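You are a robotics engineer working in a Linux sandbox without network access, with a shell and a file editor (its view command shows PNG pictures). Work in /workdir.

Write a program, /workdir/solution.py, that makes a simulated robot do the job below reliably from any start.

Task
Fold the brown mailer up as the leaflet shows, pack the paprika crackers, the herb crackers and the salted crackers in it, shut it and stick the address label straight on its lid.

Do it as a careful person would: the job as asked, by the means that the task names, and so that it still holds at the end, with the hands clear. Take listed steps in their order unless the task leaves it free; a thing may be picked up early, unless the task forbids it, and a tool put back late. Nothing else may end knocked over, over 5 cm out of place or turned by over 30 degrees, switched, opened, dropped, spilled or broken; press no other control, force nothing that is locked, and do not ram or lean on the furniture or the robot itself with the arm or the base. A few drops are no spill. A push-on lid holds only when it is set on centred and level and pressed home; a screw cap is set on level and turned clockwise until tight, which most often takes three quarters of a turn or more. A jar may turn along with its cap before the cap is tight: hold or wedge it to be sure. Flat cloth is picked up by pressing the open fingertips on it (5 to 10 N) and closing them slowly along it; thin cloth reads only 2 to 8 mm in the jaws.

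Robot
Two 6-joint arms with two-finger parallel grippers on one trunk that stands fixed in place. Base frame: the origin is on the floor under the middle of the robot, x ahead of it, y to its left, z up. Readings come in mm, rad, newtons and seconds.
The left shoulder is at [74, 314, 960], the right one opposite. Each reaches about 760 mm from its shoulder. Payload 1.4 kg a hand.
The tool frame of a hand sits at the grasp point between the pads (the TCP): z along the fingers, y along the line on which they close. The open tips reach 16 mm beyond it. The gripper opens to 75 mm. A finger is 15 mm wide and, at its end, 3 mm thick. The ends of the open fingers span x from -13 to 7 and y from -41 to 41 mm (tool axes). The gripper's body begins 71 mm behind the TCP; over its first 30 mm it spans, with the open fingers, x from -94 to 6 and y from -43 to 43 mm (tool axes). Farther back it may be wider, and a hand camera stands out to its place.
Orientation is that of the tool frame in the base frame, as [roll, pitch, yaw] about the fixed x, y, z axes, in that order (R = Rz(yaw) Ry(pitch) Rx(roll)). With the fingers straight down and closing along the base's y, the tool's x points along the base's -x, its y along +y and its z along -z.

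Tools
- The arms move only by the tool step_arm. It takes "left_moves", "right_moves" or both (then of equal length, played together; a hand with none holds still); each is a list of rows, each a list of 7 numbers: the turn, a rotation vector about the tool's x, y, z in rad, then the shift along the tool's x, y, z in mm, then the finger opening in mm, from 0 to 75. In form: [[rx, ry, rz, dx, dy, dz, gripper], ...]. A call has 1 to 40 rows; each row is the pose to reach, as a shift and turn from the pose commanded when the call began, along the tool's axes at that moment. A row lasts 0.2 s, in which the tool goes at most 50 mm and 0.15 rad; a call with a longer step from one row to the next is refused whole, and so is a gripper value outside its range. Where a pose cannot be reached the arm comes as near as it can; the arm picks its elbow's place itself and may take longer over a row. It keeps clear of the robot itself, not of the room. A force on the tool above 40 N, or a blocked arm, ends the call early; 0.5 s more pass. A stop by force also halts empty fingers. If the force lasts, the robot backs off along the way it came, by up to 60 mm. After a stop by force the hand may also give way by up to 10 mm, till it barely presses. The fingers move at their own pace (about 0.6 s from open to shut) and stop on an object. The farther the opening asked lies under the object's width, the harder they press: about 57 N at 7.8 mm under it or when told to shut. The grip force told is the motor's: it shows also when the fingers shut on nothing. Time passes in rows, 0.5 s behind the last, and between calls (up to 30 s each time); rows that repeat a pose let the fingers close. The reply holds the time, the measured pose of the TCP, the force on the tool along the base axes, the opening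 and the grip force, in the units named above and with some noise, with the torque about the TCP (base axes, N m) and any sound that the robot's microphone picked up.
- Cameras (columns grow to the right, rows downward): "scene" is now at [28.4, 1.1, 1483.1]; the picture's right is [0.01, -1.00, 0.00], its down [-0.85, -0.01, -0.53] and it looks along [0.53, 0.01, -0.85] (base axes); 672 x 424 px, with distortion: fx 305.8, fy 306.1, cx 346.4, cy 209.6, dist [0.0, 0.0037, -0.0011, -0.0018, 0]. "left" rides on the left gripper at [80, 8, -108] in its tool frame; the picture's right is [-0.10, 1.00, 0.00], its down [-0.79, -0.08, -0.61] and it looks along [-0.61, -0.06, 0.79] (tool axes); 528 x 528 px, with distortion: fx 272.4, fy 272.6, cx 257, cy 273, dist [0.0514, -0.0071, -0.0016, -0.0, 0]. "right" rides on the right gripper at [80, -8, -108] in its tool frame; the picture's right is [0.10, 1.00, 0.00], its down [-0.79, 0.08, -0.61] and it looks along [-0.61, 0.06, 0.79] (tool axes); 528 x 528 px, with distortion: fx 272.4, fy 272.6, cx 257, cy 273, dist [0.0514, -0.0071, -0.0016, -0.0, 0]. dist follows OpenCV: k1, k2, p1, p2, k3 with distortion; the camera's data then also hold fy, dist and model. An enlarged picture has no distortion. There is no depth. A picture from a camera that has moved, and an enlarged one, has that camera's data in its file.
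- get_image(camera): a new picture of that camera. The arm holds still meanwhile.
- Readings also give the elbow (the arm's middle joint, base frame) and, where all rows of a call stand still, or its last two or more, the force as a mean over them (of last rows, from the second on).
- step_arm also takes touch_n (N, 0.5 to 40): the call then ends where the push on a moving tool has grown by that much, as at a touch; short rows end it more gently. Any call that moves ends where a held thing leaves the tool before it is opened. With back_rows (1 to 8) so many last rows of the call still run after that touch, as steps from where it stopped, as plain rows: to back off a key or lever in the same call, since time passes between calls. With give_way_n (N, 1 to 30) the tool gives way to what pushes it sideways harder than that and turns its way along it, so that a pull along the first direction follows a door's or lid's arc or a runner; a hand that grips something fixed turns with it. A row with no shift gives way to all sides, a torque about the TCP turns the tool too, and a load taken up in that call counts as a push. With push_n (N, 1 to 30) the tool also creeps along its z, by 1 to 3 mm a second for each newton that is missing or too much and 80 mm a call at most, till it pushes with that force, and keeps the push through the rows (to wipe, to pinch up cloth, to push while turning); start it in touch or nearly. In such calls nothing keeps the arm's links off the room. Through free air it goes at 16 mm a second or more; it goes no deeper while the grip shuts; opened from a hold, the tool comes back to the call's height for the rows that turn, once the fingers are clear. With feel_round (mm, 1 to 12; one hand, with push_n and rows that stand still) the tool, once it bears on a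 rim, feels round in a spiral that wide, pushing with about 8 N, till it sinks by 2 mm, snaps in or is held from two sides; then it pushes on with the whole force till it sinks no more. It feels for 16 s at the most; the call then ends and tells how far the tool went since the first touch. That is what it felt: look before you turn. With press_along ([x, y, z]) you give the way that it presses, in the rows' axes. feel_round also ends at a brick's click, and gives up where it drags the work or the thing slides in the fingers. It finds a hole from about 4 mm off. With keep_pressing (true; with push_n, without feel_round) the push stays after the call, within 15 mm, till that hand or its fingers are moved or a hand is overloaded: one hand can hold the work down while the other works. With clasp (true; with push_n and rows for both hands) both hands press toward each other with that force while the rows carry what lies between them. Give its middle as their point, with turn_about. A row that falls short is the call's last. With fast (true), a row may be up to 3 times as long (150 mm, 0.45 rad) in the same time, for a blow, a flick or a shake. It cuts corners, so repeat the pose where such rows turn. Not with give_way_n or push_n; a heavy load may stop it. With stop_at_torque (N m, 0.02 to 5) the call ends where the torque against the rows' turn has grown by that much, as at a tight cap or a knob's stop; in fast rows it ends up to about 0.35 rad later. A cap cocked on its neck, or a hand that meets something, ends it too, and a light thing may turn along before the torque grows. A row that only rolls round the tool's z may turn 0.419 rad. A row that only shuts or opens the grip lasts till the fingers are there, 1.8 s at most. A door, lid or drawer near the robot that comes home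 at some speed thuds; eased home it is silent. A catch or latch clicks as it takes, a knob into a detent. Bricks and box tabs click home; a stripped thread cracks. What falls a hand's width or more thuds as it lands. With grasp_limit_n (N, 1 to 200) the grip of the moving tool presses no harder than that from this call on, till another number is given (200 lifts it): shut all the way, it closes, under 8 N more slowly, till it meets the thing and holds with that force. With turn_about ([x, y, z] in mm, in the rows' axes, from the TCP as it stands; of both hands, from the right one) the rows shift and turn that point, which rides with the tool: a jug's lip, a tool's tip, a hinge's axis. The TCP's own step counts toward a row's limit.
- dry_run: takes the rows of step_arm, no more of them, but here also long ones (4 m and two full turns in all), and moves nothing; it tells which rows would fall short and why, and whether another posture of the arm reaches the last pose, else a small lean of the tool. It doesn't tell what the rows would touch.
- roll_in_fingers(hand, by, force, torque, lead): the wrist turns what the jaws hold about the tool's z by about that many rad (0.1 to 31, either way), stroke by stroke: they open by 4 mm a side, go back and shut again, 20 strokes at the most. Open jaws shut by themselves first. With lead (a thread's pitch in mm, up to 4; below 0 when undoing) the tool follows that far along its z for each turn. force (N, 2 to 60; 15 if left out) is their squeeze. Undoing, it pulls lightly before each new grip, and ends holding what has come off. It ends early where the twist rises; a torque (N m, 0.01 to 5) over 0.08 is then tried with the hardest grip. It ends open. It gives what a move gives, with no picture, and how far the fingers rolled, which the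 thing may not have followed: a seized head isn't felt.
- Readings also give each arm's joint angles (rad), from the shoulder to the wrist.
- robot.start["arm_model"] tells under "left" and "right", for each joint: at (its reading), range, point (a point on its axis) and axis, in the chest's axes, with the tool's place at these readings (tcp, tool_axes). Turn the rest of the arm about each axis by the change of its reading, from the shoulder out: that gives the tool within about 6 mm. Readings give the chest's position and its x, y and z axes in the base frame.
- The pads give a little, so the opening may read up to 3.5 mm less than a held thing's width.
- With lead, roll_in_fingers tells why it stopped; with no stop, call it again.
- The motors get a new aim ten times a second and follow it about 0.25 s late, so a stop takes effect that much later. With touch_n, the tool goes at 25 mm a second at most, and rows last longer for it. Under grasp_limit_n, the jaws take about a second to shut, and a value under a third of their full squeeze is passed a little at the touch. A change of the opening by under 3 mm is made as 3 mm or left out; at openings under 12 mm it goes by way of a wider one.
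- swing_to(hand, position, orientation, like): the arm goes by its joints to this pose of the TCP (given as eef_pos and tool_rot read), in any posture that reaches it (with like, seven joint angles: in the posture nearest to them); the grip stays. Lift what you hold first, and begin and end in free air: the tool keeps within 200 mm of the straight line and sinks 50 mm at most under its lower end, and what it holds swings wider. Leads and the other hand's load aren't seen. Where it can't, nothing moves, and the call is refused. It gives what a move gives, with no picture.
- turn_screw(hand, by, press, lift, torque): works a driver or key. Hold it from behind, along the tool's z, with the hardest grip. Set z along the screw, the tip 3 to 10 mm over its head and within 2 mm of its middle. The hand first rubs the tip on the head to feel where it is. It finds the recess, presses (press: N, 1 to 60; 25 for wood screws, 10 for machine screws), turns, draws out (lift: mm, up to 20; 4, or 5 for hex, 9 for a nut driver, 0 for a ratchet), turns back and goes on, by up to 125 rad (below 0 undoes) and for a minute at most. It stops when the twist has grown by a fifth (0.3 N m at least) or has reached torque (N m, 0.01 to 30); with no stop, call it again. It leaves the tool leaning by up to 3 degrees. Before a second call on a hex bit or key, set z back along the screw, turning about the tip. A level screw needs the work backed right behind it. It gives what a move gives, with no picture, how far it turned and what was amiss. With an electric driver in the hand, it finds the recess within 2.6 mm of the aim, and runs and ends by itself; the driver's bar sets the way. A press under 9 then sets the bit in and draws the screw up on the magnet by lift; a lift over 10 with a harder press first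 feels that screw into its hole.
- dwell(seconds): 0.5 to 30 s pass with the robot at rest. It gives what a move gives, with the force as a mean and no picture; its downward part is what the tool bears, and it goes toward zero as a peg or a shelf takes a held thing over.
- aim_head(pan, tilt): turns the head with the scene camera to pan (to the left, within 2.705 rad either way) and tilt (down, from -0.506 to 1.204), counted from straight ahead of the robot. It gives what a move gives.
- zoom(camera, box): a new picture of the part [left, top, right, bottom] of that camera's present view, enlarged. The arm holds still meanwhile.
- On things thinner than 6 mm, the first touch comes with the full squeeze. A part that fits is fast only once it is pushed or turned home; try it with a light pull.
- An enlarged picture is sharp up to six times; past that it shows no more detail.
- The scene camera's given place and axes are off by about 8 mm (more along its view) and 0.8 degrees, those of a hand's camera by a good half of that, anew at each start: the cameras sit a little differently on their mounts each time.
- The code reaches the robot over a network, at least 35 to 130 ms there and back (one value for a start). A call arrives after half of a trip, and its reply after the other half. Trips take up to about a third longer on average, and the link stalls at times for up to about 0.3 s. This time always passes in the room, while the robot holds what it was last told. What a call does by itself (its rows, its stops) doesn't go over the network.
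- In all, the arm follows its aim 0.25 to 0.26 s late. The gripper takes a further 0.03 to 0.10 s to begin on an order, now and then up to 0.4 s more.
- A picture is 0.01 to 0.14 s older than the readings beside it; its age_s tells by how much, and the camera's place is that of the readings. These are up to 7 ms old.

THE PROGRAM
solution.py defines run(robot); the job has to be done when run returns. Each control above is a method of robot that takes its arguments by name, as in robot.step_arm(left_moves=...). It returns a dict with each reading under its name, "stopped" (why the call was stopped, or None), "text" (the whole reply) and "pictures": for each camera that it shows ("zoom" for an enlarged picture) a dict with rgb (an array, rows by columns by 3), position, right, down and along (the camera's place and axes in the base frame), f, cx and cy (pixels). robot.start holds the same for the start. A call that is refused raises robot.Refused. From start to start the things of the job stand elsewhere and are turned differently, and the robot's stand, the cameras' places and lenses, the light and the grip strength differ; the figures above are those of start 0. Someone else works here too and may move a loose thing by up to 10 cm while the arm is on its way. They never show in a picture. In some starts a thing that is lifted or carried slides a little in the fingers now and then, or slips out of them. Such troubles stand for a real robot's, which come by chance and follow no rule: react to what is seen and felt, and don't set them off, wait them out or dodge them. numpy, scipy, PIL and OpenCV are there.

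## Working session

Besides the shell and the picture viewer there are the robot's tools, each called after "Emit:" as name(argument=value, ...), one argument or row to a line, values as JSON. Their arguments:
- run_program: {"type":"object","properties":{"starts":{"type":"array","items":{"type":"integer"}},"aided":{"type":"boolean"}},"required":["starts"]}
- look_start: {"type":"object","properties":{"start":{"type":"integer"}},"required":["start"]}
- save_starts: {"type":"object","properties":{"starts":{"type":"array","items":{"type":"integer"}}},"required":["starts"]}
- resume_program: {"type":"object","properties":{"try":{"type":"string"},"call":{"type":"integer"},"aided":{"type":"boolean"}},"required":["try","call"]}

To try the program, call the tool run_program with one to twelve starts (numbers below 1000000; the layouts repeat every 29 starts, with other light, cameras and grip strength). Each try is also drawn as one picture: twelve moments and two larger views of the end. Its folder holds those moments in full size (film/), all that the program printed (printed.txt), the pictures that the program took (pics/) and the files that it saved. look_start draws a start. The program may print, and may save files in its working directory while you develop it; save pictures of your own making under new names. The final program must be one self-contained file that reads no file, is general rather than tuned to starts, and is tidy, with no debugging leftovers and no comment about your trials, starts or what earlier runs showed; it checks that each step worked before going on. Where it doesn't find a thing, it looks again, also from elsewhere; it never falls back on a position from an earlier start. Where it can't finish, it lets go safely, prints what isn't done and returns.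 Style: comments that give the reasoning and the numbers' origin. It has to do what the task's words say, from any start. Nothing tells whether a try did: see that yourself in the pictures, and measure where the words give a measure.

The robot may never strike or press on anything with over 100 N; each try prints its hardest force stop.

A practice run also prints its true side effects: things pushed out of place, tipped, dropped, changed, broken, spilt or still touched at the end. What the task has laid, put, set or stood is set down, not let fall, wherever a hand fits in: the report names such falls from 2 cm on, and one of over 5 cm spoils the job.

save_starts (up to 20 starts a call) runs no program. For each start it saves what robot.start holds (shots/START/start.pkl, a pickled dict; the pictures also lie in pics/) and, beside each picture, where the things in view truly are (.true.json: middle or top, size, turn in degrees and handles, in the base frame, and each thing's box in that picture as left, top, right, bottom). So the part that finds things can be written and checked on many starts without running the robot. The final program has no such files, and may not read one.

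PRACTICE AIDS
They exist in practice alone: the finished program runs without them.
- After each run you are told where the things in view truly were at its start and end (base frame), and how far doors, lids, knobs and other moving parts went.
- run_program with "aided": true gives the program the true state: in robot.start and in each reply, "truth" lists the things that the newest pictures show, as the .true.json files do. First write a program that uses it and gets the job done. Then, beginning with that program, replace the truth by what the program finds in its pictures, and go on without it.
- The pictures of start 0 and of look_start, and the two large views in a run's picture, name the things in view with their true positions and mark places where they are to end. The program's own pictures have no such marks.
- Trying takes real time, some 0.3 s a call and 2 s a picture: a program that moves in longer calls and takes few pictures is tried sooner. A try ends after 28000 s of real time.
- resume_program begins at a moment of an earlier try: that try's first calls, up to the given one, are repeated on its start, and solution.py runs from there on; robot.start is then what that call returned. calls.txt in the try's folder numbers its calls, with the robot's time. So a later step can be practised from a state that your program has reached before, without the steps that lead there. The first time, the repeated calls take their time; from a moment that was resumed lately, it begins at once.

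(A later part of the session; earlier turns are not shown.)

```bash
cd /workdir; cat src/b.py src/plan.py
```

```text
import pickle
from PIL import Image
LOG=open('log.txt','w')
def log(*a): print(*a,file=LOG,flush=True)
PLAY=np.radians([0.16,0.7,0.43,0.24,0.33,0.27]); KP=np.array([80,80,80,10,10,10.])
def at(P=None,R=None,g=None,F=(0,0,0),M=(0,0,0)): return (P,R,g,np.r_[F,M].astype(float))
class Arm:
    def __init__(a,name,off): a.name=name; a.s=SIDE[name]; a.off=np.array(off); a.g=75
    def sync(a,q): a.qc=q.copy(); a.qd=q.copy(); a.sg=np.zeros(6); a.W=np.zeros(6)
class Bot:
    """waypoints are at(tip, R, grip, force, moment) in the mailer frame (origin on the table)"""
    def __init__(b,robot,off,M):
        b.r=robot; b.last=robot.start; b.M=M; b.n=0; b.rec=[]; b.edge=285; b.truth=[]; b.ang={}
        b.arm={h:Arm(h,off[h]) for h in off}
        for h,a in b.arm.items(): a.sync(b.q(h)); a.g=b.last[h+'_grip_width']
    def q(b,h):
        R=Rotation.from_euler('xyz',b.last[h+'_tool_rot']).as_matrix(); return ik(SIDE[h],b.last[h+'_eef_pos']+16*R[:,2],R)[0]
    def true(b,h,q):
        P,R,_,_=fk(SIDE[h],q+b.arm[h].off); C,Rm=b.M; return Rm.T@(P-C),Rm.T@R
    def pose(b,h): return b.true(h,b.q(h))
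    def aim(b,h): return b.true(h,b.arm[h].qd)
    def solve(b,h,P,R):
        C,Rm=b.M; q,sl=ik(SIDE[h],C+Rm@P,Rm@R)
        if sl<0.01: raise RuntimeError(f'unreachable {h} {P} {np.degrees(q)}')
        return q-b.arm[h].off
    def path(b,h,way,v,w):
        a=b.arm[h]; P,R=b.aim(h); out=[]; g,q,sg,W,qc=a.g,a.qd,a.sg,a.W,a.qc
        for P1,R1,g1,W1 in way:
            P1=P if P1 is None else np.asarray(P1,float); R1=R if R1 is None else R1; g=g if g1 is None else g1
            rv=logr(R.T@R1); n=max(1,int(np.ceil(max(np.linalg.norm(P1-P)/v,np.linalg.norm(rv)/w,np.linalg.norm((W1-W)[:3])/5))))
            for k in range(1,n+1):
                q1=b.solve(h,P+(P1-P)*k/n,R@rodr(rv*k/n)); sg=np.clip(sg+(q1-q)/np.radians(0.08),-1,1); q=q1; Wk=W+(W1-W)*k/n
                p,r,pts,axs=fk(a.s,q); tau=np.cross(axs,p-pts)@(b.M[1]@Wk[:3])/1000+axs@(b.M[1]@Wk[3:])
                c=q+PLAY*sg+tau/KP; out+=[(x,g,q,sg,Wk) for x in b.split(a,qc,c)]; qc=c
            P,R,W=P1,R1,W1
        return out
    def split(b,a,q0,q1):
        for m in range(1,80):
            qs=np.linspace(q0,q1,m+1); P,R,_,_=fk(a.s,qs); P=P-16*R[...,2]
            if np.linalg.norm(np.diff(P,axis=0),axis=1).max()<48 and np.linalg.norm(logr(np.swapaxes(R[:-1],1,2)@R[1:]),axis=1).max()<.145 and np.abs(q1-q0).max()/m<.25: return list(qs[1:])
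    def swing(b,tag='',**to):
        ps={}
        for h,(P,R,g,_) in to.items():
            a=b.arm[h]; q=b.solve(h,np.asarray(P,float),R); sg=np.sign(q-a.qd)
            ps[h]=[(x,a.g if g is None else g,x-PLAY*sg,sg,np.zeros(6)) for x in b.split(a,a.qc,q+PLAY*sg)]
        return b.play(ps,tag)
    def resync(b,h):
        a=b.arm[h]; P,R,_,_=fk(a.s,a.qd)
        b.last=b.r.swing_to(hand=h,position=(P-16*R[:,2]).tolist(),orientation=Rotation.from_matrix(R).as_euler('xyz').tolist(),like=to_robot(a.s,a.qd).tolist()); b.n+=1; a.sync(a.qd); b.save()
    def go(b,left=None,right=None,v=35,w=0.11,tag='',**kw):
        return b.play({h:b.path(h,wy,v,w) for h,wy in (('left',left),('right',right)) if wy},tag,**kw)
    def check(b,ps,n):
        B={h:body(a.s,np.array([p[2] for p in ps[h]] if h in ps else [a.qd]*n)+a.off,a.g) for h,a in b.arm.items()}; o=[]
        (C1,r1),(C2,r2)=B.values(); d=(np.linalg.norm(C1[:,:,None]-C2[:,None],axis=-1)-r1[:,None]-r2).min((1,2))
        if d.min()<12: o.append('ARMS %.0f@%d/%d'%(d.min(),d.argmin(),n))
        for h in ps:
            C,r=B[h]; d=boxgap(C,r,[0,0,500],[162,400,360]).min(1)
            if d.min()<5: o.append('BODY %.0f@%d/%d'%(d.min(),d.argmin(),n))
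            far=np.minimum(np.linalg.norm(C-C[:,:1],axis=-1),np.linalg.norm(C-C[:,len(FINGER),None],axis=-1))>30; d=np.where(far,boxgap(C,r,[b.edge+400,0,700],[400,900,43]),99).min(1)
            if d.min()<2: o.append('TABLE %.0f@%d/%d'%(d.min(),d.argmin(),n))
            for k,(c,Rk,half) in b.things.items():
                d=boxgap((C-c)@Rk,r,0,half).min(1)
                if d.min()<8: o.append('THING %s %.0f@%d/%d'%(k,d.min(),d.argmin(),n))
            if getattr(b,'fake',0):
                P,R,_,_=fk(SIDE[h],np.array([p[2] for p in ps[h]])+b.arm[h].off); T=fold(b.ang)
                for k in PANELS:
                    pts=(CLOUD[k]@T[k][0].T+T[k][1])@b.M[1].T+b.M[0]; d=np.array([handgap(p,r,x[1],pts) for p,r,x in zip(P,R,ps[h])])
                    if d.min()<6: o.append('NEAR %s:%s %.0f@%d'%(h[0],k,d.min(),d.argmin()))
        return o
    def play(b,ps,tag='',**kw):
        n=max(len(p) for p in ps.values())
        for h in ps: ps[h]+=[ps[h][-1]]*(n-len(ps[h]))
        warn=b.check(ps,n)
        for i in range(0,n,40):
            args={}
            for h,p in ps.items():
                a=b.arm[h]; P,R,_,_=fk(a.s,np.array([a.qc]+[x[0] for x in p[i:i+40]])); P=P-16*R[...,2]
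                args[h+'_moves']=np.c_[logr(R[0].T@R[1:]),(P[1:]-P[0])@R[0],[x[1] for x in p[i:i+40]]].tolist()
            b.last=b.r.step_arm(**args,**kw); b.n+=1
            for h,p in ps.items(): a=b.arm[h]; a.qc,a.g,a.qd,a.sg,a.W=p[i:i+40][-1]
            short=[h for h in ps if any(k.startswith(h+' hand out of reach') for k in b.last)]
            if b.last['stopped'] or short:
                for h in (b.arm if b.last['stopped'] else short): b.arm[h].sync(b.q(h)); b.arm[h].stale=True
                break
        b.save()
        extra=[l[:150] for l in b.last['text'].split('\n') if l and not l.startswith(('left_','right_','time','chest','head','stops so','left joints','right joints','truth'))]
        I=lambda v: ','.join('%d'%x for x in np.round(v)); o=[]
        for h in ps:
            P,R=b.pose(h); q,r=b.true(h,ps[h][-1][2]); o+=[h[0].upper(),'e'+I(P-q),'F'+I(b.M[1].T@b.last[h+'_ft_force']),'g%.1f'%b.last[h+'_grip_width']]
        c=b.note(b.last)
        if tag or extra or warn: log(b.n,tag,*o,'|',*c,*extra,*warn)
        return b.last
    def note(b,r,show=True):
        b.truth=r.get('truth') or b.truth; o=[]; b.shown=getattr(b,'shown',{})
        for t in r.get('truth',[]):
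            if 'now' in t: k=''.join(w[0] for w in t['name'].split()[2:]); b.ang[k]=t['now']; v=np.array([t['now']]); tol=2.5
            elif t['name']=='brown mailer': k='box'; v=np.r_[b.M[1].T@(np.array(t['centre'])-b.M[0]),t['yaw']+90,t['tilt']]; tol=2.5
            else: continue
            if show and np.abs(v-b.shown.get(k,0)).max()>tol: b.shown[k]=v; o.append(k+'='+','.join('%d'%x for x in np.round(v)))
        return sorted(o)
    def save(b):
        b.rec.append((b.n,pickle.dumps(dict(arm={h:a.__dict__ for h,a in b.arm.items()},M=b.M,ang=getattr(b,'ang',{})))))
        pickle.dump(b.rec,open('rec.pkl','wb'))
    def resume(b,run,n):
        b.rec=[r for r in pickle.load(open(f'/workdir/runs/{run}/rec.pkl','rb')) if r[0]<=n]; d=pickle.loads(b.rec[-1][1])
        for h in b.arm: b.arm[h].__dict__.update(d['arm'][h])
        b.M=d['M']; b.ang=d['ang']; b.n=n; log(*b.note(b.r.start))
    def place(b,x,y,yaw): b.M=(np.array([x,y,740.]),rot(Z,yaw))
    def rebase(b):
        t=[t for t in b.truth if t['name']=='brown mailer']
        if t: b.place(*t[0]['centre'][:2],t[0]['yaw']+90); log(b.n,'rebase',b.M[0][:2],t[0]['yaw']+90)
        b.save()
    def look(b,tag='',cam='scene',c=(30,0,40),half=200):
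        if cam=='scene':
            u=b.scene.proj(b.M[0]+b.M[1]@np.array(c,float)); k=half*0.36
            r=b.r.zoom(camera='scene',box=[float(x) for x in (u[0]-k,u[1]-k*.63,u[0]+k,u[1]+k*.63)])
        else: r=b.r.get_image(camera=cam)
        b.n+=1; (tag!='obs') and Image.fromarray(list(r['pictures'].values())[0]['rgb']).save(f'v{b.n:03d}_{tag}.png'); b.note(r,False); b.save()
def bot5(robot):
    o={'left':[0.04,0.8,-0.9,2.54,2.48,-0.27],'right':[-0.68,-1.21,1.89,-2.36,-2.12,-1.33]}
    b=Bot(robot,{h:np.radians(o[h])*[-s,1,1,1,s,-s] for h,s in SIDE.items()},(np.array([450,-120,740.]),rot(Z,0)))
    b.scene=View(pickle.load(open('/workdir/shots/5/start.pkl','rb'))['pictures']['scene'])
    b.things=dict(tray=(np.array([419,238,752.]),rot(Z,2),np.array([85,130,12])),feeder=(np.array([485,-450,777.]),rot(Z,0),np.array([70,75,45])),label=(np.array([442,-450,815.]),rot(Z,0),np.array([40,30,3])),leaflet=(np.array([860,-120,840.]),rot(Z,0),np.array([60,150,100]))); b.edge=280
    return b
def wallax(e,th):
    t=np.radians(th); return np.array([e*56.5,0,1.4]),np.array([e*np.cos(t),0,np.sin(t)]),np.array([-e*np.sin(t),0,np.cos(t)])
def earpose(e,th,be,psi,var,s=1,h=24,a=18,back=0,side=0):
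    o,r,n=wallax(e,th); be,p=np.radians([be,psi]); E=np.cos(be)*Y*s+np.sin(be)*n; m=-np.sin(be)*Y*s+np.cos(be)*n
    z=-(np.cos(p)*E+np.sin(p)*r); x=var*(np.cos(p)*r-np.sin(p)*E)
    return o+s*94.8*Y+h*r+a*E-back*z+side*m, np.stack([x,np.cross(z,x),z],-1)
def wallpose(e,th,y,lean,h=28,back=0,side=0,var=1):
    o,r,n=wallax(e,th); p=np.radians(lean); z=-(np.cos(p)*r+np.sin(p)*Y)
    return o+y*Y+h*r-back*z+side*n, frame(z,var*n)
def ori(az,tilt,spin): return rot(Z,az)@rot(Y,tilt)@rot(Z,spin-az)@DOWN
def moved(w,R,o=0*Z,t=0): return (o+R@(w[0]-o)+t,R@w[1],*w[2:])
def other(h): return 'left' if h=='right' else 'right'
G=np.array([(a,t,sp) for t in (0,20,35,45,55) for a in (range(-180,180,20) if t else [0]) for sp in range(-180,180,20)],float)
RG=ori(*G.T)
NF=len(FINGER); KEY=np.r_[0,5,10,20,23,NF+np.array([0,5,10,20,23]),2*NF:2*NF+len(PALM)+9]
def roomgap(b,s,q,g,table=True):
    B,r=body(s,q,g); tips=np.minimum(np.linalg.norm(B-B[...,:1,:],axis=-1),np.linalg.norm(B-B[...,NF,None,:],axis=-1))<35
    c=np.minimum(np.where(tips|(not table),99,boxgap(B,r,[b.edge+400,0,700],[400,900,43])),boxgap(B,r,[0,0,500],[162,400,360]))
    for C,R,half in b.things.values(): c=np.minimum(c,boxgap((B-C)@R,r,0,half))
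    return c.min(-1),B,r
def armgap(b,h,B,r,w=None):
    o=b.arm[other(h)]; C,rc=body(o.s,(o.qd+o.off) if w is None else w,o.g)
    return (np.linalg.norm(B[...,KEY,None,:]-C[...,None,KEY,:],axis=-1)-r[KEY,None]-rc[KEY]).min((-1,-2))-10
def gap(b,h,q,g,pts):
    s=SIDE[h]; c,B,r=roomgap(b,s,q,g); P,R,_,_=fk(s,q); pts=pts@b.M[1].T+b.M[0]; d=np.linalg.norm(B[...,-9:,None,:]-pts[::5],axis=-1).min(-1)-r[-9:]
    return np.min([c,armgap(b,h,B,r),handgap(P,R,g,pts),d.min(-1)],0)
def reach(b,h,P,R): return ik(SIDE[h],P@b.M[1].T+b.M[0],b.M[1]@R)
def route(b,h,stations,Rs=RG,names=G,pref=0,want=12):
    turn=np.degrees(np.arccos(np.clip((Rs.reshape(-1,9)@Rs.reshape(-1,9).T-1)/2,-1,1))); turn=(turn**2/100+turn/10).astype(np.float32); cl=[]
    for P,g,pts in stations:
        q,sl=reach(b,h,np.broadcast_to(P(Rs) if callable(P) else P,(len(Rs),3)),Rs); ok=sl>.12; c=np.full(len(Rs),-50.); c[ok]=gap(b,h,q[ok],g,pts); cl.append(c)
    cost=[np.maximum(0,want-c)**2+pref for c in cl]; tot=cost[0]; back=[]
    for c in cost[1:]: t=tot[:,None]+turn; back.append(t.argmin(0)); tot=t.min(0)+c
    i=[tot.argmin()]
    for k in back[::-1]: i.append(k[i[-1]])
    i=i[::-1]; log('route',int(tot.min()),*['/'.join('%d'%x for x in names[j])+':%d'%c[j] for j,c in zip(i,cl)])
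    return Rs[i]
def parkq(s): return ik(s,np.array([270,s*330,1010.]),rot(Y,-15)@DOWN)[0]
def move(b,h,w=None,tag=''):
    a=b.arm[h]; s=a.s; q0=a.qd+a.off; q1=parkq(s) if w is None else b.solve(h,np.asarray(w[0],float),w[1])+a.off; g=a.g if w is None or w[2] is None else w[2]
    N=[q0,q1,parkq(s)]
    for q in (q0,q1):
        P,R,_,_=fk(s,q); k,sl=ik(s,P+np.array([50*Z,-60*R[:,2],120*Z-30*R[:,2],60*Z+70*s*Y,90*Z-70*X,200*Z-60*X]),R); N+=list(k[sl>.05])
    N=np.array(N); i,j=np.triu_indices(len(N),1); t=np.linspace(0,1,14)[:,None]; Q=N[i,None]*(1-t)+N[j,None]*t
    L=np.linalg.norm(np.diff(fk(s,Q)[0],axis=1),axis=-1).sum(1)+60*np.abs(N[i]-N[j]).max(1); pts=cloud(b.ang)
    c=np.array([gap(b,h,x,max(g,a.g),pts) for x in Q]); D=np.zeros((len(N),len(N))); D[i,j]=20+L*(1+(np.maximum(0,25-c)**2).mean(1)/15+50*(c[:,1:-1].min(1)<3))
    pre=dijkstra(D,directed=False,indices=1,return_predecessors=True)[1]; k=0; rows=[]; qc=a.qc; q=a.qd; worst=99
    while k!=1:
        worst=min(worst,c[(i==min(k,pre[k]))&(j==max(k,pre[k]))][0,1:-1].min())
        k=pre[k]; sg=np.sign(N[k]-a.off-q); q=N[k]-a.off; rows+=[(x,a.g if pre[k]!=1 and k!=1 else g,x-PLAY*sg,sg,np.zeros(6)) for x in b.split(a,qc,q+PLAY*sg)]; qc=q+PLAY*sg
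    if worst<8: log('MOVE',h,tag,'gap %.0f'%worst)
    b.play({h:rows},tag)
    if getattr(a,'stale',False): b.resync(h); a.stale=False
def best_place(b,poses,ang,yaws,xs=range(320,441,20),dys=(-60,-40,-20,0,20,40,60),want=20,pairs=()):
    C=np.array([(x,b.M[0][1]+dy,a) for x in xs for dy in dys for a in yaws],float); O=np.c_[C[:,:2],0*C[:,0]+740]; Rz=rot(Z,C[:,2]); K={'way':np.linalg.norm(O-b.M[0],axis=1)*.05+.3*np.abs(C[:,2]-np.mean(yaws))}
    Qs=[]
    for k,(h,(P,R,g,_)) in enumerate(poses):
        q,sl=ik(SIDE[h],O+Rz@P,Rz@R); c,B,r=roomgap(b,SIDE[h],q,g,False); K['gap%d'%k]=np.maximum(0,want-c)**2*.3; K['ik%d'%k]=np.maximum(0,.3-sl)**2*3000+1e3*(sl<.05); Qs.append(B[:,KEY])
    for i,j in pairs: K['arms%d%d'%(i,j)]=np.maximum(0,25-(np.linalg.norm(Qs[i][:,:,None]-Qs[j][:,None],axis=-1)-r[KEY,None]-r[KEY]).min((1,2)))**2*.3
    pts=O[:,None]+cloud(ang)[::2]@np.swapaxes(Rz,1,2)
    for n,(c,R,half) in b.things.items(): K[n]=np.maximum(0,15-boxgap((pts-c)@R,0,0,half).min(1))**2*3
    front=O[:,0]-56.5*np.abs(Rz[:,0,0])-98*np.abs(Rz[:,0,1]); K['edge']=np.maximum(0,b.edge+5-front)**2
    k=sum(K.values()).argmin(); log('place',C[k],*['%s=%d'%(n,v[k]) for n,v in K.items() if v[k]>3]); return C[k]
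def observe(b,**hint):
    b.look('obs'); b.rebase()
```

```bash
cd /workdir; cat src/st.py
```

```text
def both(f): return {h:f(s) for h,s in SIDE.items()}
def push_out(b,to):
    R=rot(Y,-12)@DOWN; P=lambda s,x,z: np.array([x,s*188,z])
    for h,s in SIDE.items(): move(b,h,at(P(s,70,50),R,0))
    b.go(**both(lambda s:[at(P(s,70,12))]))
    b.go(**both(lambda s:[at(P(s,70,1)),at(F=[0,0,-2]),at(P(s,60,1),F=[-1.5,0,-2])]),v=3,tag='touch')
    b.place(*to)
    b.go(**both(lambda s:[at(P(s,60,1),R,F=[-1.5,0,-2])]*2),v=12,tag='push')
    b.go(**both(lambda s:[at(P(s,68,15)),at(P(s,75,60))]))
def press(P,F): return [at(P)]+[at(P,F=[0,0,-f]) for f in np.arange(2,F+1,2.5)]
def holdpose(h,th=85,g=0,y=45,lean=30,hh=30,F=(0,0,0),M=(0,0,0),**k):
    s=SIDE[h]; return at(*wallpose(-1,th,s*y,s*lean,h=hh,var=s,**k),g,F,M)
def front_wall(b,yR=-38,t=17):
    RL=rot(X,-40)@rot(Z,-90)@DOWN; H=np.array([14,45,3.])
    R=rot(Y,-t)@rot(X,28)@rot(Z,90)@DOWN; m=R[:,1]*np.sign(R[0,1]); dn=rot(Y,-t)@-Z
    def B(th,f=0.,gap=0):
        o,r,n=wallax(-1,th); return at(o+57.5*r-1.4*n+yR*Y+dn*24+m*(37.5-gap),R,75,n*3.5*min(th/12,1)-f*r)
    def A(th,load=1):
        o,r,n=wallax(-1,th); return at(o+40*r-1.4*n+yR*Y+m*37.5,R,75,load*4.5*n)
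    L=lambda f: at(F=[-f,0,-15])
    move(b,'left',at(H+Z*50,RL,50)); move(b,'right',at(B(0,0,12)[0]-dn*55,R,75))
    b.go(left=[at(H+Z*10)],right=[B(0,0,12)],v=15)
    b.go(left=press(H,15),v=3,tag='hold')
    b.go(right=[B(0),B(0,2),B(0,4),B(0,6),B(0,7)],left=[L(f) for f in (0,0,0,0,1,2,3)],v=4,tag='press')
    b.go(right=[B(th,f) for th,f in ((4,7),(8,7),(14,6.5))],v=4,tag='lift')
    b.go(right=[B(th,f) for th,f in ((22,5.5),(30,4.5))],v=4,tag='lift')
    b.go(right=[B(th,f) for th,f in ((45,2.5),(60,1))],left=[L(2)],v=5,tag='lift')
    b.go(right=[A(th) for th in (75,90,105,120,135)],v=8,tag='crease')
    b.go(right=[A(th,0) for th in (120,105,90,78)],left=[L(0)],tag='back')
    b.go(right=[holdpose('right',82,g) for g in (30,0,0,0,0,0)],v=10,tag='shut')
    b.go(left=[at(H),at(H+[0,30,60])],v=15); b.ang['fw']=82
def carry(b,h,to):
    P,R=b.aim(h); b.place(*to); b.go(**{h:[at(P,R)]},v=15,w=.05,tag='carried')
def take_wall(b,h,**k):
    move(b,h,holdpose(h,80,36,back=50,**k)); b.go(**{h:[holdpose(h,80,36,**k)]+[holdpose(h,82,0,**k)]*5+[holdpose(h,85,**k)]},v=12,tag='take wall'); b.ang['fw']=85
def bear(b,h,F=10): b.go(**{h:[at(F=[0,0,-f]) for f in np.arange(2.5,F+1,2.5)]},tag='bear')
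def let_go(b,h,back=50,g=30):
    P,R=b.aim(h); b.go(**{h:[at(P,R)]*2+[at(P,R,g)]*3+[at(P-back*R[:,2])]},v=20)
def crank_plan(b,e,psi,ths,var=-1,h=26,a=18):
    BE=np.arange(-40,61,5.); L=np.array([0,8,16,24.]); cost=[]
    for th in ths:
        PR=[earpose(e,th,be,psi,var,h=h,a=a) for be in BE]; P=np.array([p for p,_ in PR])[:,None]+L[:,None]*Z; R=np.array([r for _,r in PR])[:,None]
        q,sl=reach(b,'left',P,R); cost.append(np.abs(BE)[:,None]+L*(1 if th<115 else 10)+30*np.maximum(0,8-roomgap(b,1,q,3)[0])+3000*np.maximum(0,.1-sl))
    S=np.array([(x,y) for x in BE for y in L]); T=((S[:,None]-S)**2).sum(-1)*.1; tot=cost[0].ravel(); back=[]
    for c in cost[1:]: t=tot[:,None]+T; back.append(t.argmin(0)); tot=t.min(0)+c.ravel()
    i=[tot.argmin()]
    for k in back[::-1]: i.append(k[i[-1]])
    log('plan',tot.min(),S[i[::-1]].T.tolist())
    return S[i[::-1]]
def back_wall(b,psi=30,roll=14,top=132):
    o=wallax(-1,0)[0]; piv=np.array([0,-222,0.]); up=lambda w,k: moved(w,rot(X,roll*k),piv)
    ep=lambda k,th,g,be=5,**kw: up(moved(at(*earpose(1,th,be,psi,-1,h=30,a=20,**kw),g),rot(Y,5*k),o),k)
    poses=[('right',up(holdpose('right',75),1)),('left',ep(1,0,56,back=60)),('right',holdpose('right')),('left',ep(0,45,0,15)),('left',moved(ep(0,90,0,0),np.eye(3),t=15*Z)),('left',moved(ep(0,top,0,-8),np.eye(3),t=10*Z))]
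    carry(b,'right',best_place(b,poses,dict(fw=80),range(0,41,5),pairs=[(0,1),(2,3)]))
    H=at(*b.aim('right')); observe(b)
    H=at(*b.aim('right')); b.go(right=[up(moved(H,rot(Y,-7),o),1)],tag='roll')
    move(b,'left',ep(1,0,56,back=60)); b.go(left=[ep(1,0,56)],v=12,tag='fork'); b.look('fork',cam='left')
    b.go(left=[ep(1,0,0)]*5,tag='shut')
    b.go(left=[ep(k,45-45*k,0,10-5*k) for k in (.75,.5,.25,0)],right=[up(H,k) for k in (.75,.5,.25,0)],tag='down'); b.ang['bw']=45
    let_go(b,'right'); move(b,'right')
    ths=np.r_[np.arange(45,top-5,10.),top]; S=crank_plan(b,1,psi,ths,h=30,a=20)
    def w(th,g=0,m=0.2,**k):
        be,lift=[np.interp(th,ths,S[:,i]) for i in (0,1)]; P,R=earpose(1,th,be,psi,-1,h=30,a=20,**k)
        return at(P+Z*lift,R,g,[0,0,-1.5*(lift<4)],[0,-m,0])
    b.go(left=[w(t) for t in ths[1:]],tag='crank'); b.look('top')
    b.go(left=[w(t,m=0) for t in np.linspace(top,75,6)[1:]],tag='back'); let_go(b,'left',70,26); b.ang['bw']=70
    move(b,'left'); observe(b)
def flap_in(b,h,name,r,a,top=155):
    s=SIDE[h]; flat=('base',)+tuple(n+k for n in 'lr' if b.ang.get(n+'ow',0)<10 for k in ('ow','wt','iw')); ang=dict(b.ang)
    def tip(be,off=5):
        R,t=fold({**ang,name:be})[name]; p=R@[r,s*a,-off]+t; p[2]=max(p[2],15); return p
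    def pts(be):
        A={**ang,name:be}; R,t=fold(A)[name]; return np.vstack([cloud(A,skip=(name,)+flat),(CLOUD[name]+[0,0,10])@R.T+t])
    BE=[0,25,50,75,100,120,140,top,130,100]
    st=[(tip(0,26)+[0,s*40,40],0,pts(0)),(tip(0,24),0,pts(0))]+[(tip(be),0,pts(be)) for be in BE]+[(tip(85,18),0,pts(80)),(tip(85,18)+[0,s*30,30],0,pts(80))]
    W=[at(x[0],R,0) for x,R in zip(st,route(b,h,st))]
    move(b,h,W[0]); b.go(**{h:W[1:2]},v=12); b.go(**{h:W[2:10]},v=12,tag='top'); b.go(**{h:W[10:]},v=20,tag='away'); b.ang[name]=80
def arc(s,c,r,a,off=3,x=0):
    a=np.radians(a); return np.array([x,s*(c[0]+r*np.cos(a)+off*np.sin(a)),c[1]+r*np.sin(a)-off*np.cos(a)])
def ears(b,h,extra=()):
    s=SIDE[h]; o=other(h); take_wall(b,o)
    poses=[(o,holdpose(o))]+[(h,at([x,s*y,z],ori(s*az,t,s*sp),0)) for x,y,z,az,t,sp in ((80,173,60,80,40,10),(75,133,20,80,45,10),(35,70,25,135,55,25),(-70,133,20,120,55,-80),(-30,65,20,85,55,-90))]
    carry(b,o,best_place(b,poses+list(extra),b.ang,range(-30,31,10),pairs=[(0,3),(0,5)])); bear(b,o)
    for e in (1,-1): observe(b); flap_in(b,h,h[0]+'fb'[e>0]+'e',e*74.5,133)
def under(s,y,z): return at([0,s*y,z],rot(X,-s*48)@rot(Y,-15)@DOWN,0)
def lift_flap(b,h,roll=11,piv=110,back=True):
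    s=SIDE[h]; o=other(h); H=at(*b.aim(o)); A=lambda a,off=5: at(arc(s,(98.2,1.4),102,a,off))
    move(b,h,under(s,255,95)); b.go(**{o:[moved(H,rot(X,s*roll),np.array([0,-s*piv,0]))]},tag='roll')
    b.go(**{h:[under(s,242,45),under(s,232,9),under(s,198,9)]},v=15,tag='under')
    b.go(**{h:[A(a) for a in (15,25,35)],o:[H,at(F=[0,0,-3]),at(F=[0,0,-6])]},v=20,tag='35')
    b.go(**{h:[A(a) for a in (45,60,75,90,98)]},v=15,tag='90')
    if b.ang[h[0]+'ow']<80 and not getattr(b,'fake',0): raise RuntimeError('flap')
    b.go(**{h:[A(a) for a in (85,70,55,45)]+[under(s,225,80)]},v=25,tag='back'); b.ang[h[0]+'ow']=40
def barpose(s,th,f=0,up=0):
    o,r,n=wallax(1,th); p=o+45*r+45*n; return at([0,s*74,p[2]+up],rot(X,-s*48)@rot(Z,-s*90)@DOWN,np.clip(2*p[0]-5,0,75),[0,0,-f])
def bars(b,h,F=10):
    s=SIDE[h]; move(b,h,barpose(s,55,0,45)); b.go(**{h:[barpose(s,55,0,8)]})
    b.go(**{h:[barpose(s,th,f) for th,f in ((55,0),(60,1),(65,2),(70,2.5),(75,3),(80,3.5),(85,4),(90,5),(92,F),(92,F))]},v=3,tag='bars'); b.look('bars')
def lidpose(h,th,g=0,F=(0,0,0),back=0):
    s=SIDE[h]; P,R=wallpose(1,th,s*72,s*62,h=105,var=s); R=rot(Y,-max(0,78-th))@R; return at(P-back*R[:,2],R,g,F)
def take_lid(b,h):
    th=b.ang['bw']; move(b,h,lidpose(h,th,70,back=90)); b.go(**{h:[lidpose(h,th,70)]},v=20); b.go(**{h:[lidpose(h,th,0)]*5},tag='lid')
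    w=lidpose(h,th); o=wallax(1,max(th,78)); o=w[0]-105*o[1]; o[1]=0
    b.go(**{h:[moved(at(*w[:3],[0,0,-f]),rot(Y,-k*(91-max(th,78))),o,wallax(1,0)[0]-o) for k,f in ((.3,2),(.6,4),(1,6),(1,8))]},v=5,tag='upright'); b.ang['bw']=90
def die(s,p,tilt,g=56,F=(0,0,0),lean=30):
    R=rot(X,-s*tilt)@rot(Y,-lean)@DOWN; return at(p+R[:,1]*s*g/2-5*X,R,g,F)
def roll_over(b,h):
    s=SIDE[h]; P=lambda y,z: np.array([0,s*y,z]); A=lambda a,tilt,g,off=3: die(s,arc(s,(98.2,1.4),102,a,off),tilt,g,lean=15+15*min(a,90)/90)
    a0=b.ang[h[0]+'ow']; move(b,h,die(s,P(245,70),48,0,lean=15)); b.go(**{h:[die(s,P(230,30),48,0,lean=15),A(a0-10,48,0)]},v=20)
    b.go(**{h:[A(a,t,g) for a,t,g in ((35,45,0),(50,40,0),(62,35,14),(70,35,28),(78,35,42),(86,35,56),(92,35,56))]},v=15,tag='90')
    B=lambda a,tilt: die(s,arc(s,(96,60),45,90+a),tilt,F=-2.5*P(np.cos(np.radians(a)),np.sin(np.radians(a))))
    b.go(**{h:[B(a,35-a*.25) for a in (15,30,45,60)]},v=10,tag='60')
    b.go(**{h:[B(a,35-a*.25) for a in (75,90,100)]},v=8,tag='flat'); b.look('flat',cam=h)
    K=lambda y,z,tilt,out=102: die(s,P(y,z),tilt,(out-y)/np.cos(np.radians(tilt)),(0,0,-2))
    b.go(**{h:[K(54,46,8,106),K(59,36,5,104),K(65,26,2)]},v=5,tag='down'); b.look('down',cam=h)
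    b.go(**{h:[K(y,z,0) for y,z in ((69,22),(73,19),(77,16),(81,14),(85,13))]},v=5,tag='close'); b.look('close',cam=h)
    b.go(**{h:[at(P(95,13)-5*X,g=11)]*5},tag='11'); b.look('11',cam=h)
    b.go(**{h:[at(P(95,13)-5*X,g=0)]*8},tag='squeeze'); b.look('squeeze',cam=h)
def first_side(b):
    ears(b,'right'); let_go(b,'left'); move(b,'left'); move(b,'right'); observe(b)
    ears(b,'left',[('left',under(1,240,50)),('left',under(1,200,14)),('right',lidpose('right',62)),('left',die(1,np.array([0,65,30]),0,37))])
    lift_flap(b,'left'); b.go(right=[holdpose('right',90)]); let_go(b,'right'); observe(b)
    take_lid(b,'right'); observe(b); roll_over(b,'left')
def two(s,A,B,z,F=(0,0,0)):
    m=np.array([1,s,1.]); A,B=np.array(A)*m,np.array(B)*m; y=unit(B-A); z=np.array(z)*m; R=frame(z-y*(y@z),s*y); g=min(75,np.linalg.norm(B-A))
    return at(A+y*g/2,R,g,np.array(F)*m)
def twist_over(b,h):
    s=SIDE[h]; P=lambda y,z: np.array([0,s*y,z]); A=lambda a,tilt,g,off=3: die(s,arc(s,(98.2,1.4),102,a,off),tilt,g,lean=15+15*min(a,90)/90)
    a0=b.ang[h[0]+'ow']; move(b,h,die(s,P(245,70),48,0,lean=15)); b.go(**{h:[die(s,P(230,30),48,0,lean=15),A(a0-10,48,0)]},v=20)
    b.go(**{h:[moved(A(a,t,g),np.eye(3),t=-X*min(28,a-30)) for a,t,g in ((35,45,0),(50,40,0),(62,35,14),(70,35,28),(78,35,42),(86,35,56),(92,35,56))]},v=15,tag='90')
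    def T(a,x,B,z,fx=0): return two(s,arc(1,(96,60),45,90+a,x=x),B,z,[fx,-2.5*np.cos(np.radians(a)),-2.5*np.sin(np.radians(a))])
    b.go(**{h:[T(15,-35,(-70,142,72),(.5,-.5,-.7)),T(30,-35,(-95,110,72),(.5,-.4,-.7)),T(50,-35,(-103,84,68),(.4,-.3,-.8)),T(75,-35,(-103,72,46),(.4,-.25,-.8))]},v=10,tag='60')
    b.go(**{h:[T(75,-18,(-52,78,46),(.5,-.25,-.8),2.5)]},v=5,tag='push')
    b.go(**{h:[T(88,-18,(-52,78,43),(.5,-.2,-.8),2.5),T(100,-18,(-52,78,40),(.5,-.1,-.9),2.5)]},v=8,tag='flat')
    b.go(**{h:[T(100,-22,(-72,84,42),(.5,-.1,-.9)),T(100,-22,(-68,108,42),(.5,-.1,-.9)),T(100,-18,(-36,121,42),(.5,-.15,-.85)),T(100,-5,(-5,110,45),(.5,-.15,-.85))]},v=12,tag='round')
    K=lambda y,z,tilt,out=102: die(s,P(y,z),tilt,(out-y)/np.cos(np.radians(tilt)),(0,0,-2))
    b.go(**{h:[K(54,46,8,106),K(59,36,5,104),K(65,26,2)]},v=5,tag='down')
    b.go(**{h:[K(y,z,0) for y,z in ((69,22),(73,20),(77,19))]},v=5,tag='close')
def show(b,h):
    f=b.last[h+'_finger_force']; b.look('obs',cam=h); log('   ',*[b.ang[k] for k in ('fw','bw',h[0]+'ow',h[0]+'wt',h[0]+'iw')],'N',f)
def sidepose(s,z=28,g=0,F=(0,0,0),lean=25,tilt=0): return at([-8,s*95,z],rot(X,-s*tilt)@rot(Y,-lean)@DOWN,g,F)
def anchor(b,h):
    s=SIDE[h]; move(b,h,sidepose(s,85,40)); b.go(**{h:[sidepose(s,g=40)]+[sidepose(s)]*5},v=15,tag='anchor')
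def roll2(b,h):
    s=SIDE[h]; P=lambda y,z: np.array([0,s*y,z]); A=lambda a,tilt,g,off=3: die(s,arc(s,(98.2,1.4),102,a,off),tilt,g,lean=15+15*min(a,90)/90)
    a0=b.ang[h[0]+'ow']; move(b,h,die(s,P(245,70),48,0,lean=15)); b.go(**{h:[die(s,P(230,30),48,0,lean=15),A(a0-10,48,0)]},v=20)
    b.go(**{h:[A(a,t,g) for a,t,g in ((45,42,0),(62,35,14),(70,35,28),(78,35,42),(86,35,56),(92,35,56))]},v=15,tag='90')
    B=lambda a,tilt: die(s,arc(s,(96,60),45,90+a),tilt,F=-2.5*P(np.cos(np.radians(a)),np.sin(np.radians(a))))
    b.go(**{h:[B(a,35-a*.25) for a in (15,30,45,60,75,90,100)]},v=10,tag='flat')
    K=lambda y,z,tilt,out=102: die(s,P(y,z),tilt,(out-y)/np.cos(np.radians(tilt)),(0,0,-2))
    b.go(**{h:[K(54,46,8,106),K(59,36,5,104),K(65,26,2)]},v=5,tag='down')
    b.go(**{h:[K(y,z,0) for y,z in ((69,22),(73,20),(77,19))]},v=5,tag='close'); show(b,h)
def seat(b,h):
    s=SIDE[h]; P=lambda y,z: np.array([-5,s*y,z])
    b.go(**{h:[at(P(94,15),g=0)]*8},tag='shut'); show(b,h)
    b.go(**{h:[at(P(94,17),g=7)]*4},tag='7'); show(b,h)
    for z,F in ((13,12),(10,16),(8,20)):
        b.go(**{h:[at(P(94,z),F=[0,0,-F])]*3},v=3,tag='drag%d'%F); show(b,h)
    b.go(**{h:[at(P(94,14))]*3},v=3,tag='rest'); b.go(**{h:[at(g=14)]*3+[at(g=36)]*3+[at(P(94,85))]},tag='open'); show(b,h)
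    if b.ang[h[0]+'ow']<85 and not getattr(b,'fake',0): raise RuntimeError('sprang open')
    R=rot(Y,-15)@rot(Z,s*45)@DOWN; P=lambda z:[0,s*92,z]
    b.go(**{h:[at(P(80),R,0),at(P(68),R,0)]}); b.go(**{h:press(P(59),20)+[at(F=[0,0,-20])]*3},v=3,tag='press'); b.go(**{h:[at(P(62))]*2+[at(P(100))]},v=15,tag='off'); show(b,h)
def find(b,name):
    t=[t for t in b.truth if t['name'].startswith(name)][0]; return b.M[1].T@(np.array(t['centre'])-b.M[0]),b.M[1].T@rot(Z,t['yaw'])
def top(b,h):
    s=SIDE[h]; R=rot(Y,-15)@rot(Z,s*45)@DOWN; P=lambda z:[-10,s*93,z]
    b.go(**{h:[at(P(80),R,0),at(P(68),R,0)]}); b.go(**{h:press(P(59),17)+[at(F=[0,0,-17])]},v=3,tag='press'); b.go(**{h:[at(P(62))]*2+[at(P(100))]},v=15,tag='off')
def pack(b,name,y):
    h='left'; move(b,h); r=b.r.get_image(camera='scene'); b.n+=1; b.note(r); c,Rc=find(b,name); best=[]; G=rot(Y,-35)@DOWN; off=np.array([5,0,-2.])
    for k in (0,180):
        Rk=Rc@rot(Z,k); q,sl=reach(b,h,c+Rk@off,Rk@G); best.append((min(sl*200,gap(b,h,q,60,cloud(b.ang)) if 0 else handgap(c+Rk@off,Rk@G,60,cloud(b.ang)),roomgap(b,1,q,60)[0]+30,40)+Rk[0,0],k))
    Rk=Rc@rot(Z,max(best)[1]); P=c+Rk@off; R=Rk@G; log('pack',name,best)
    move(b,h,at(P+50*Z,R,62)); b.go(left=[at(P+12*Z),at(P)],v=15); b.go(left=[at(g=0)]*3,grasp_limit_n=12,tag='grip'); b.go(left=[at(P+90*Z)],tag='lift')
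    T=rot(X,np.sign(y)*7); P=np.array([4,y,11.8+2.5*abs(np.sign(y))])+T@off; R=T@G
    move(b,h,at(P+[-25,0,85],R)); b.go(left=[at(P+15*Z)],v=20); b.go(left=[at(P),at(F=[0,0,-1])],v=5,tag='set')
    b.go(left=[at(g=47)]*3+[at(P+60*Z-15*X),at(P+95*Z-40*X)],v=20,tag='left it')
def sweep(b,h,name,p,moment,r,top=160,near=(0,40,30)):
    s=SIDE[h]; ang=dict(b.ang)
    def tip(be,off=4.5):
        R,t=fold({**ang,name:be})[name]; return R@[*p,-off]+t
    def pts(be):
        A={**ang,name:be}; R,t=fold(A)[name]; return np.vstack([cloud(A,skip=(name,)),(CLOUD[name]+[0,0,10])@R.T+t])
    BE=[0,15,40,65,90,115,135,150,top,130,100]; near=np.array(near)*[1,s,1]
    st=[(tip(0,22)+near,0,pts(0)),(tip(0,20),0,pts(0))]+[(tip(be),0,pts(be)) for be in BE]+[(tip(88,18),0,pts(80)),(tip(88,18)+near-20*X,0,pts(80))]
    K=[0,0,0,1,1,1,1,1,1,1,1.2,.4,0,0,0]; N=[fold({**ang,name:be})[name][0][:,2] for be in [0,0]+BE+[0,0]]
    W=[at(x[0],R,0,k*n*moment/r) for x,R,k,n in zip(st,route(b,h,st),K,N)]
    move(b,h,W[0]); b.go(**{h:W[1:2]},v=15); b.go(**{h:W[2:7]},v=12,tag='90'); b.go(**{h:W[7:11]+W[10:11]},v=12,tag='top'); b.go(**{h:W[11:]},v=20,tag='away'); b.ang[name]=80
def lidframe(phi,tau):
    p,t=np.radians([phi,tau]); u=np.array([-np.cos(p),0,np.sin(p)]); n=np.array([np.sin(p),0,np.cos(p)])
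    return np.array([56.5,0,59.4])+109.2*u,u,n,u*np.cos(t)-n*np.sin(t),u*np.sin(t)+n*np.cos(t)
def shut(b,h,var=1,y=0):
    o=other(h)
    def one(phi,t,a=14,gap=0,f=1.8):
        K,u,n,_,_=lidframe(phi,80); R=rot(Y,-t)@rot(Z,var*90)@DOWN; m=rot(Y,-t)@X
        return at(K-a*u+(1.4+gap+a*np.tan(np.radians(max(0,t+phi-90))))*n-37.5*m+y*Y,R,75,-f*n-min(f,2)*1.8*np.sin(np.radians(phi))*u)
    def V(phi,tau,a=30,c=28,f=2.2):
        K,u,n,d,m=lidframe(phi,tau); A=K-a*u+1.4*n; B=K+c*d+1.4*m; j=A-B; t=np.degrees(np.arctan2(j[2],j[0]))
        return at((A+B)/2+y*Y,rot(Y,-t)@rot(Z,var*90)@DOWN,np.linalg.norm(j),-f*n-.5*f*Z)
    move(b,h,moved(one(90,40,gap=5,f=0),np.eye(3),t=65*Z)); b.go(**{h:[one(90,40,gap=8,f=0),one(90,40,f=0)]},v=15)
    b.go(**{h:[one(p,t,a) for p,t,a in ((80,38,14),(68,30,14))]},v=10,tag='68'); b.look('68',half=150)
    b.go(**{h:[one(p,t,a) for p,t,a in ((56,22,18),(46,12,25))]},v=10,tag='46'); b.look('46',cam=h)
    b.go(**{h:[V(44,85),V(42,105),V(38,114)]},v=8,tag='V'); b.look('V',cam=h)
    b.go(**{h:[V(32,114),V(26,113),V(20,110)]},v=6,tag='in'); b.look('in',cam=h)
    b.go(**{h:[one(20,25,28,f=3),one(10,22,25,f=4),one(0,22,22,f=6),one(0,22,22,f=9)]},v=6,tag='shut'); b.look('shut',cam=h)
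    b.go(**{h:[one(0,22,22,f=0),one(0,22,22,gap=70,f=0)]},v=10,tag='off'); b.look('off',half=150)
def sd(a): return np.sin(np.radians(a))
def cd(a): return np.cos(np.radians(a))
UP=dict(fw=90,bw=90)
def on(h,name,ang,u,y,lam,g=0,back=0,off=0,F=(0,0,0)):
    s=SIDE[h]; R,t=fold({**UP,**ang})[name]; d=R@[cd(lam),s*sd(lam),0]
    return at(R@[114.5+u,s*y,off]+t+back*d,frame(-d,-s*R[:,2]),g,F)
def need(b,h,lo,hi):
    if not getattr(b,'fake',0) and not lo<b.last[h+'_grip_width']<hi: raise RuntimeError('grip '+h)
def flap(b,h,y=42,r=30,lam=42):
    o=other(h); s=SIDE[h]; G=lambda **k: on(o,'l',{},42,70,68,**k)
    def T(tool,tau=None,g=0,back=0,f=0,r=r):
        w=on(h,'tf',{'tf':tool},109.2+r,y,lam,g,back)
        if tau is None: return w
        n=fold({**UP,'tf':tool})['tf'][0][:,2]; R,t=fold({**UP,'tf':tau})['tf']
        return at(R@[223.7+r,s*y,-1.4]+t+n*g/2-back*w[1][:,2],w[1],g,f*R[:,2])
    move(b,o,G(g=36,back=80)); move(b,h,T(0,g=30,back=55))
    b.go(**{o:[G(g=36)]+[G()]*3+[G(F=[0,0,-5])],h:[T(0,g=30)]*3+[T(0)]*3},v=20,tag='hold'); need(b,h,1.5,4); need(b,o,1.5,4)
    b.go(**{h:[T(t) for t in (20,40,58,74)]},w=.13,tag='twist'); b.look('twist',cam=h)
    b.go(**{h:[T(74,76,16,f=4),T(72,88,36,f=6),T(68,105,50,f=6),T(62,125,56,f=6),T(55,145,56,f=6),T(52,160,56,f=6),T(52,160,56,f=6)]},v=8,tag='over'); b.look('over',cam=h)
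    b.go(**{h:[T(58,130,56,f=2),T(66,100,50),T(70,70,36),T(70,68,30,back=50)]},v=15,tag='off'); b.look('off',half=150); b.go(**{o:[G()]+[G(g=30)]*2}); b.ang['tf']=max(b.ang['tf'],75*getattr(b,'fake',0))
    if b.ang['tf']<55: raise RuntimeError('flap')
def wings(b,top=93):
    W=lambda h,t,**k: on(h,h[0]+'lw',{h[0]+'lw':t},52,110,72,**k); B=lambda f: {h:f(h) for h in SIDE}
    b.go(**B(lambda h:[W(h,0,g=30)]+[W(h,0)]*3),v=15,tag='grip'); need(b,'left',1.5,4); need(b,'right',1.5,4)
    b.go(**B(lambda h:[W(h,t,F=[0,0,-1.5]) for t in np.linspace(0,top,8)[1:]]),w=.13,tag='twist')
    b.go(**B(lambda h:[W(h,t) for t in (80,65,52)]+[W(h,52,g=24)]*2+[W(h,52,g=24,back=45)]),w=.13,tag='back'); b.ang.update(llw=50,rlw=50)
    D=lambda h,y,g=36,f=0,l=0,**k: on(h,'l',{'l':l},50,y,74,g,off=g/2-8.5 if g>17 else 0,F=[0,-SIDE[h]*f,0],**k)
    b.go(**B(lambda h:[W(h,25,g=30,back=60),D(h,140),D(h,112,f=1),D(h,85,f=3.5),D(h,64,f=2)]),v=15,w=.13,tag='die')
    b.go(**B(lambda h:[D(h,64,18,f=1)]*2+[D(h,64,0)]*3),tag='squeeze'); b.ang.update(llw=170,rlw=170); b.look('squeeze',half=150); need(b,'left',3.5,20)
    return D
def corner(s,phi,tau,a,c,N1=1.,N2=0.,y=0,lean=25,gap=0,var=1):
    K,u,n,d,m=lidframe(phi,tau); A=K-a*u+1.4*n; B=K+c*d+1.4*m; j=A-B; t=max(6,np.degrees(np.arctan2(j[2],j[0])))
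    R=rot(Y,-t)@rot(X,-s*lean)@rot(Z,var*90)@DOWN
    return at(B+np.linalg.norm(j)/2*(rot(Y,-t)@X)+s*y*Y-gap*R[:,2],R,np.linalg.norm(j),-N1*n-N2*m)
def tuck(b,h,D,t0=37,phi=37,**k):
    o=other(h); s=SIDE[h]
    b.go(**{h:[D(h,64,24)]*2+[D(h,90,30),D(h,150,30)]},v=20,tag='leave'); b.ang[h[0]+'lw']=85; b.look('left',half=150)
    def low(l,f=5,w=None):
        p=D(o,64,0,l=l); F=np.array([0,0,-f]); hinge=np.array([56.5,0,59.4]); M=-.18*Y-np.cross(p[0]-hinge,F)*Y/1000
        if w is not None: F=F-w[3][:3]*[1,0,.5]; M=-.18*Y-(np.cross(p[0]-hinge,F)+np.cross(w[0]-hinge,w[3][:3]))*Y/1000
        return at(*p[:3],F,M)
    b.go(**{o:[low(l) for l in np.linspace(5,90-phi,6)]},tag='lower'); b.ang['l']=90-phi
    V=lambda *a,**j: corner(s,*a,y=15,**k,**j)
    move(b,h,V(phi,t0,22,42,0,gap=45)); b.go(**{h:[V(phi,t0,22,42,0,gap=6)]},v=20)
    W=[V(phi,*x) for x in ((t0,22,42,1,0),(t0+8,22,42,1.5,2),(55,22,42,1.5,3),(65,23,41,1.5,3.5),(75,24,40,1.5,4),(85,26,39,1.5,4),(95,28,37,2,3),(105,30,35,2,2))]
    b.go(**{h:W,o:[low(90-phi,5,w) for w in W]},v=8,tag='V'); b.look('V',cam=h)
    if b.ang['tf']<85 and not getattr(b,'fake',0): raise RuntimeError('V')
    b.go(**{h:[V(phi,105,30,35,1.8)],o:[D(o,64,0,l=90-phi)]}); b.go(**{o:[D(o,64,16,l=90-phi)]*2+[D(o,90,16,l=90-phi),D(o,150,16,l=90-phi)]},v=15,tag='out')
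    b.go(**{h:[V(34,112,30,33,1.8),V(27,112,30,30,2),V(19,110,30,28,2)]},v=5,tag='in'); b.look('in',cam=h)
    def one(phi,t,a,g=75,gap=0,f=0):
        K,u,n,_,_=lidframe(phi,80); R=rot(Y,-t)@rot(X,-s*k.get('lean',25))@rot(Z,k.get('var',1)*90)@DOWN
        return at(K-a*u+(1.4+gap)*n-g/2*(rot(Y,-t)@X)+s*15*Y,R,g,-f*n)
    b.go(**{h:[one(19,25,28,55,f=3),one(10,22,25,f=4),one(0,22,22,f=6),one(0,22,22,f=9)]},v=6,tag='shut'); b.look('shut',cam=h)
    b.go(**{h:[one(0,22,22),one(0,22,22,gap=70)]},v=12,tag='off'); b.look('off',cam=h)
def stop(s,gap=0,f=0,z=42,y=0): return at([61+3+gap,s*y,z],rot(Y,-8)@rot(X,-s*48)@rot(Z,-s*90)@DOWN,0,[-f,0,0])
def knee(b,h,y=10):
    o=other(h); s=SIDE[h]; t0=b.ang['tf']; p0=90-b.ang['l']
    def V(phi,tau,a,c,F,**k): w=corner(s,phi,tau,a,c,y=y,lean=15,**k); return at(*w[:3],[F[0],0,-F[1]])
    move(b,h,V(p0,t0,24,40,(0,0),gap=40)); b.go(**{h:[V(p0,t0,24,40,(0,0),gap=4)]},v=20)
    b.go(**{h:[V(p0,t0,24,40,(0,1)),V(50,t0+8,24,40,(0,2)),V(38,t0+12,24,40,(0,2))]},v=8,tag='down'); b.look('down',cam=h); b.ang['l']=52
    move(b,o,stop(-s,25,y=-y)); b.go(**{o:[stop(-s,2,y=-y)]},v=10)
    XX=((37,80,25,39,(1,2)),(36,92,27,38,(2.5,2)),(35,102,30,37,(3.5,1.5)),(35,110,32,36,(4.5,1.5)))
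    b.go(**{h:[V(*x) for x in XX],o:[stop(-s,0,x[4][0],y=-y) for x in XX]},v=5,tag='fold'); b.look('fold',cam=h)
    XX=((29,110,32,34,(4.5,2)),(24,110,32,30,(4.5,2)),(19,108,30,25,(4,2.5)))
    b.go(**{h:[V(*x) for x in XX],o:[stop(-s,0,x[4][0],y=-y) for x in XX]},v=5,tag='in'); b.look('in',cam=h)
    def one(phi,t,a,g=75,gap=0,f=0):
        K,u,n,_,_=lidframe(phi,80); R=rot(Y,-t)@rot(X,-s*15)@rot(Z,90)@DOWN
        return at(K-a*u+(1.4+gap)*n-g/2*(rot(Y,-t)@X)+s*y*Y,R,g,-f*n)
    b.go(**{h:[V(19,108,30,25,(0,2.5)),one(19,25,28,55,f=3),one(10,22,25,f=4),one(0,22,22,f=6),one(0,22,22,f=9)],o:[stop(-s,0,y=-y)]*2+[stop(-s,15,y=-y)]},v=6,tag='shut'); b.look('shut',cam=h)
    b.go(**{h:[one(0,22,22),one(0,22,22,gap=70)]},v=12,tag='off'); b.look('off',cam=h)
```

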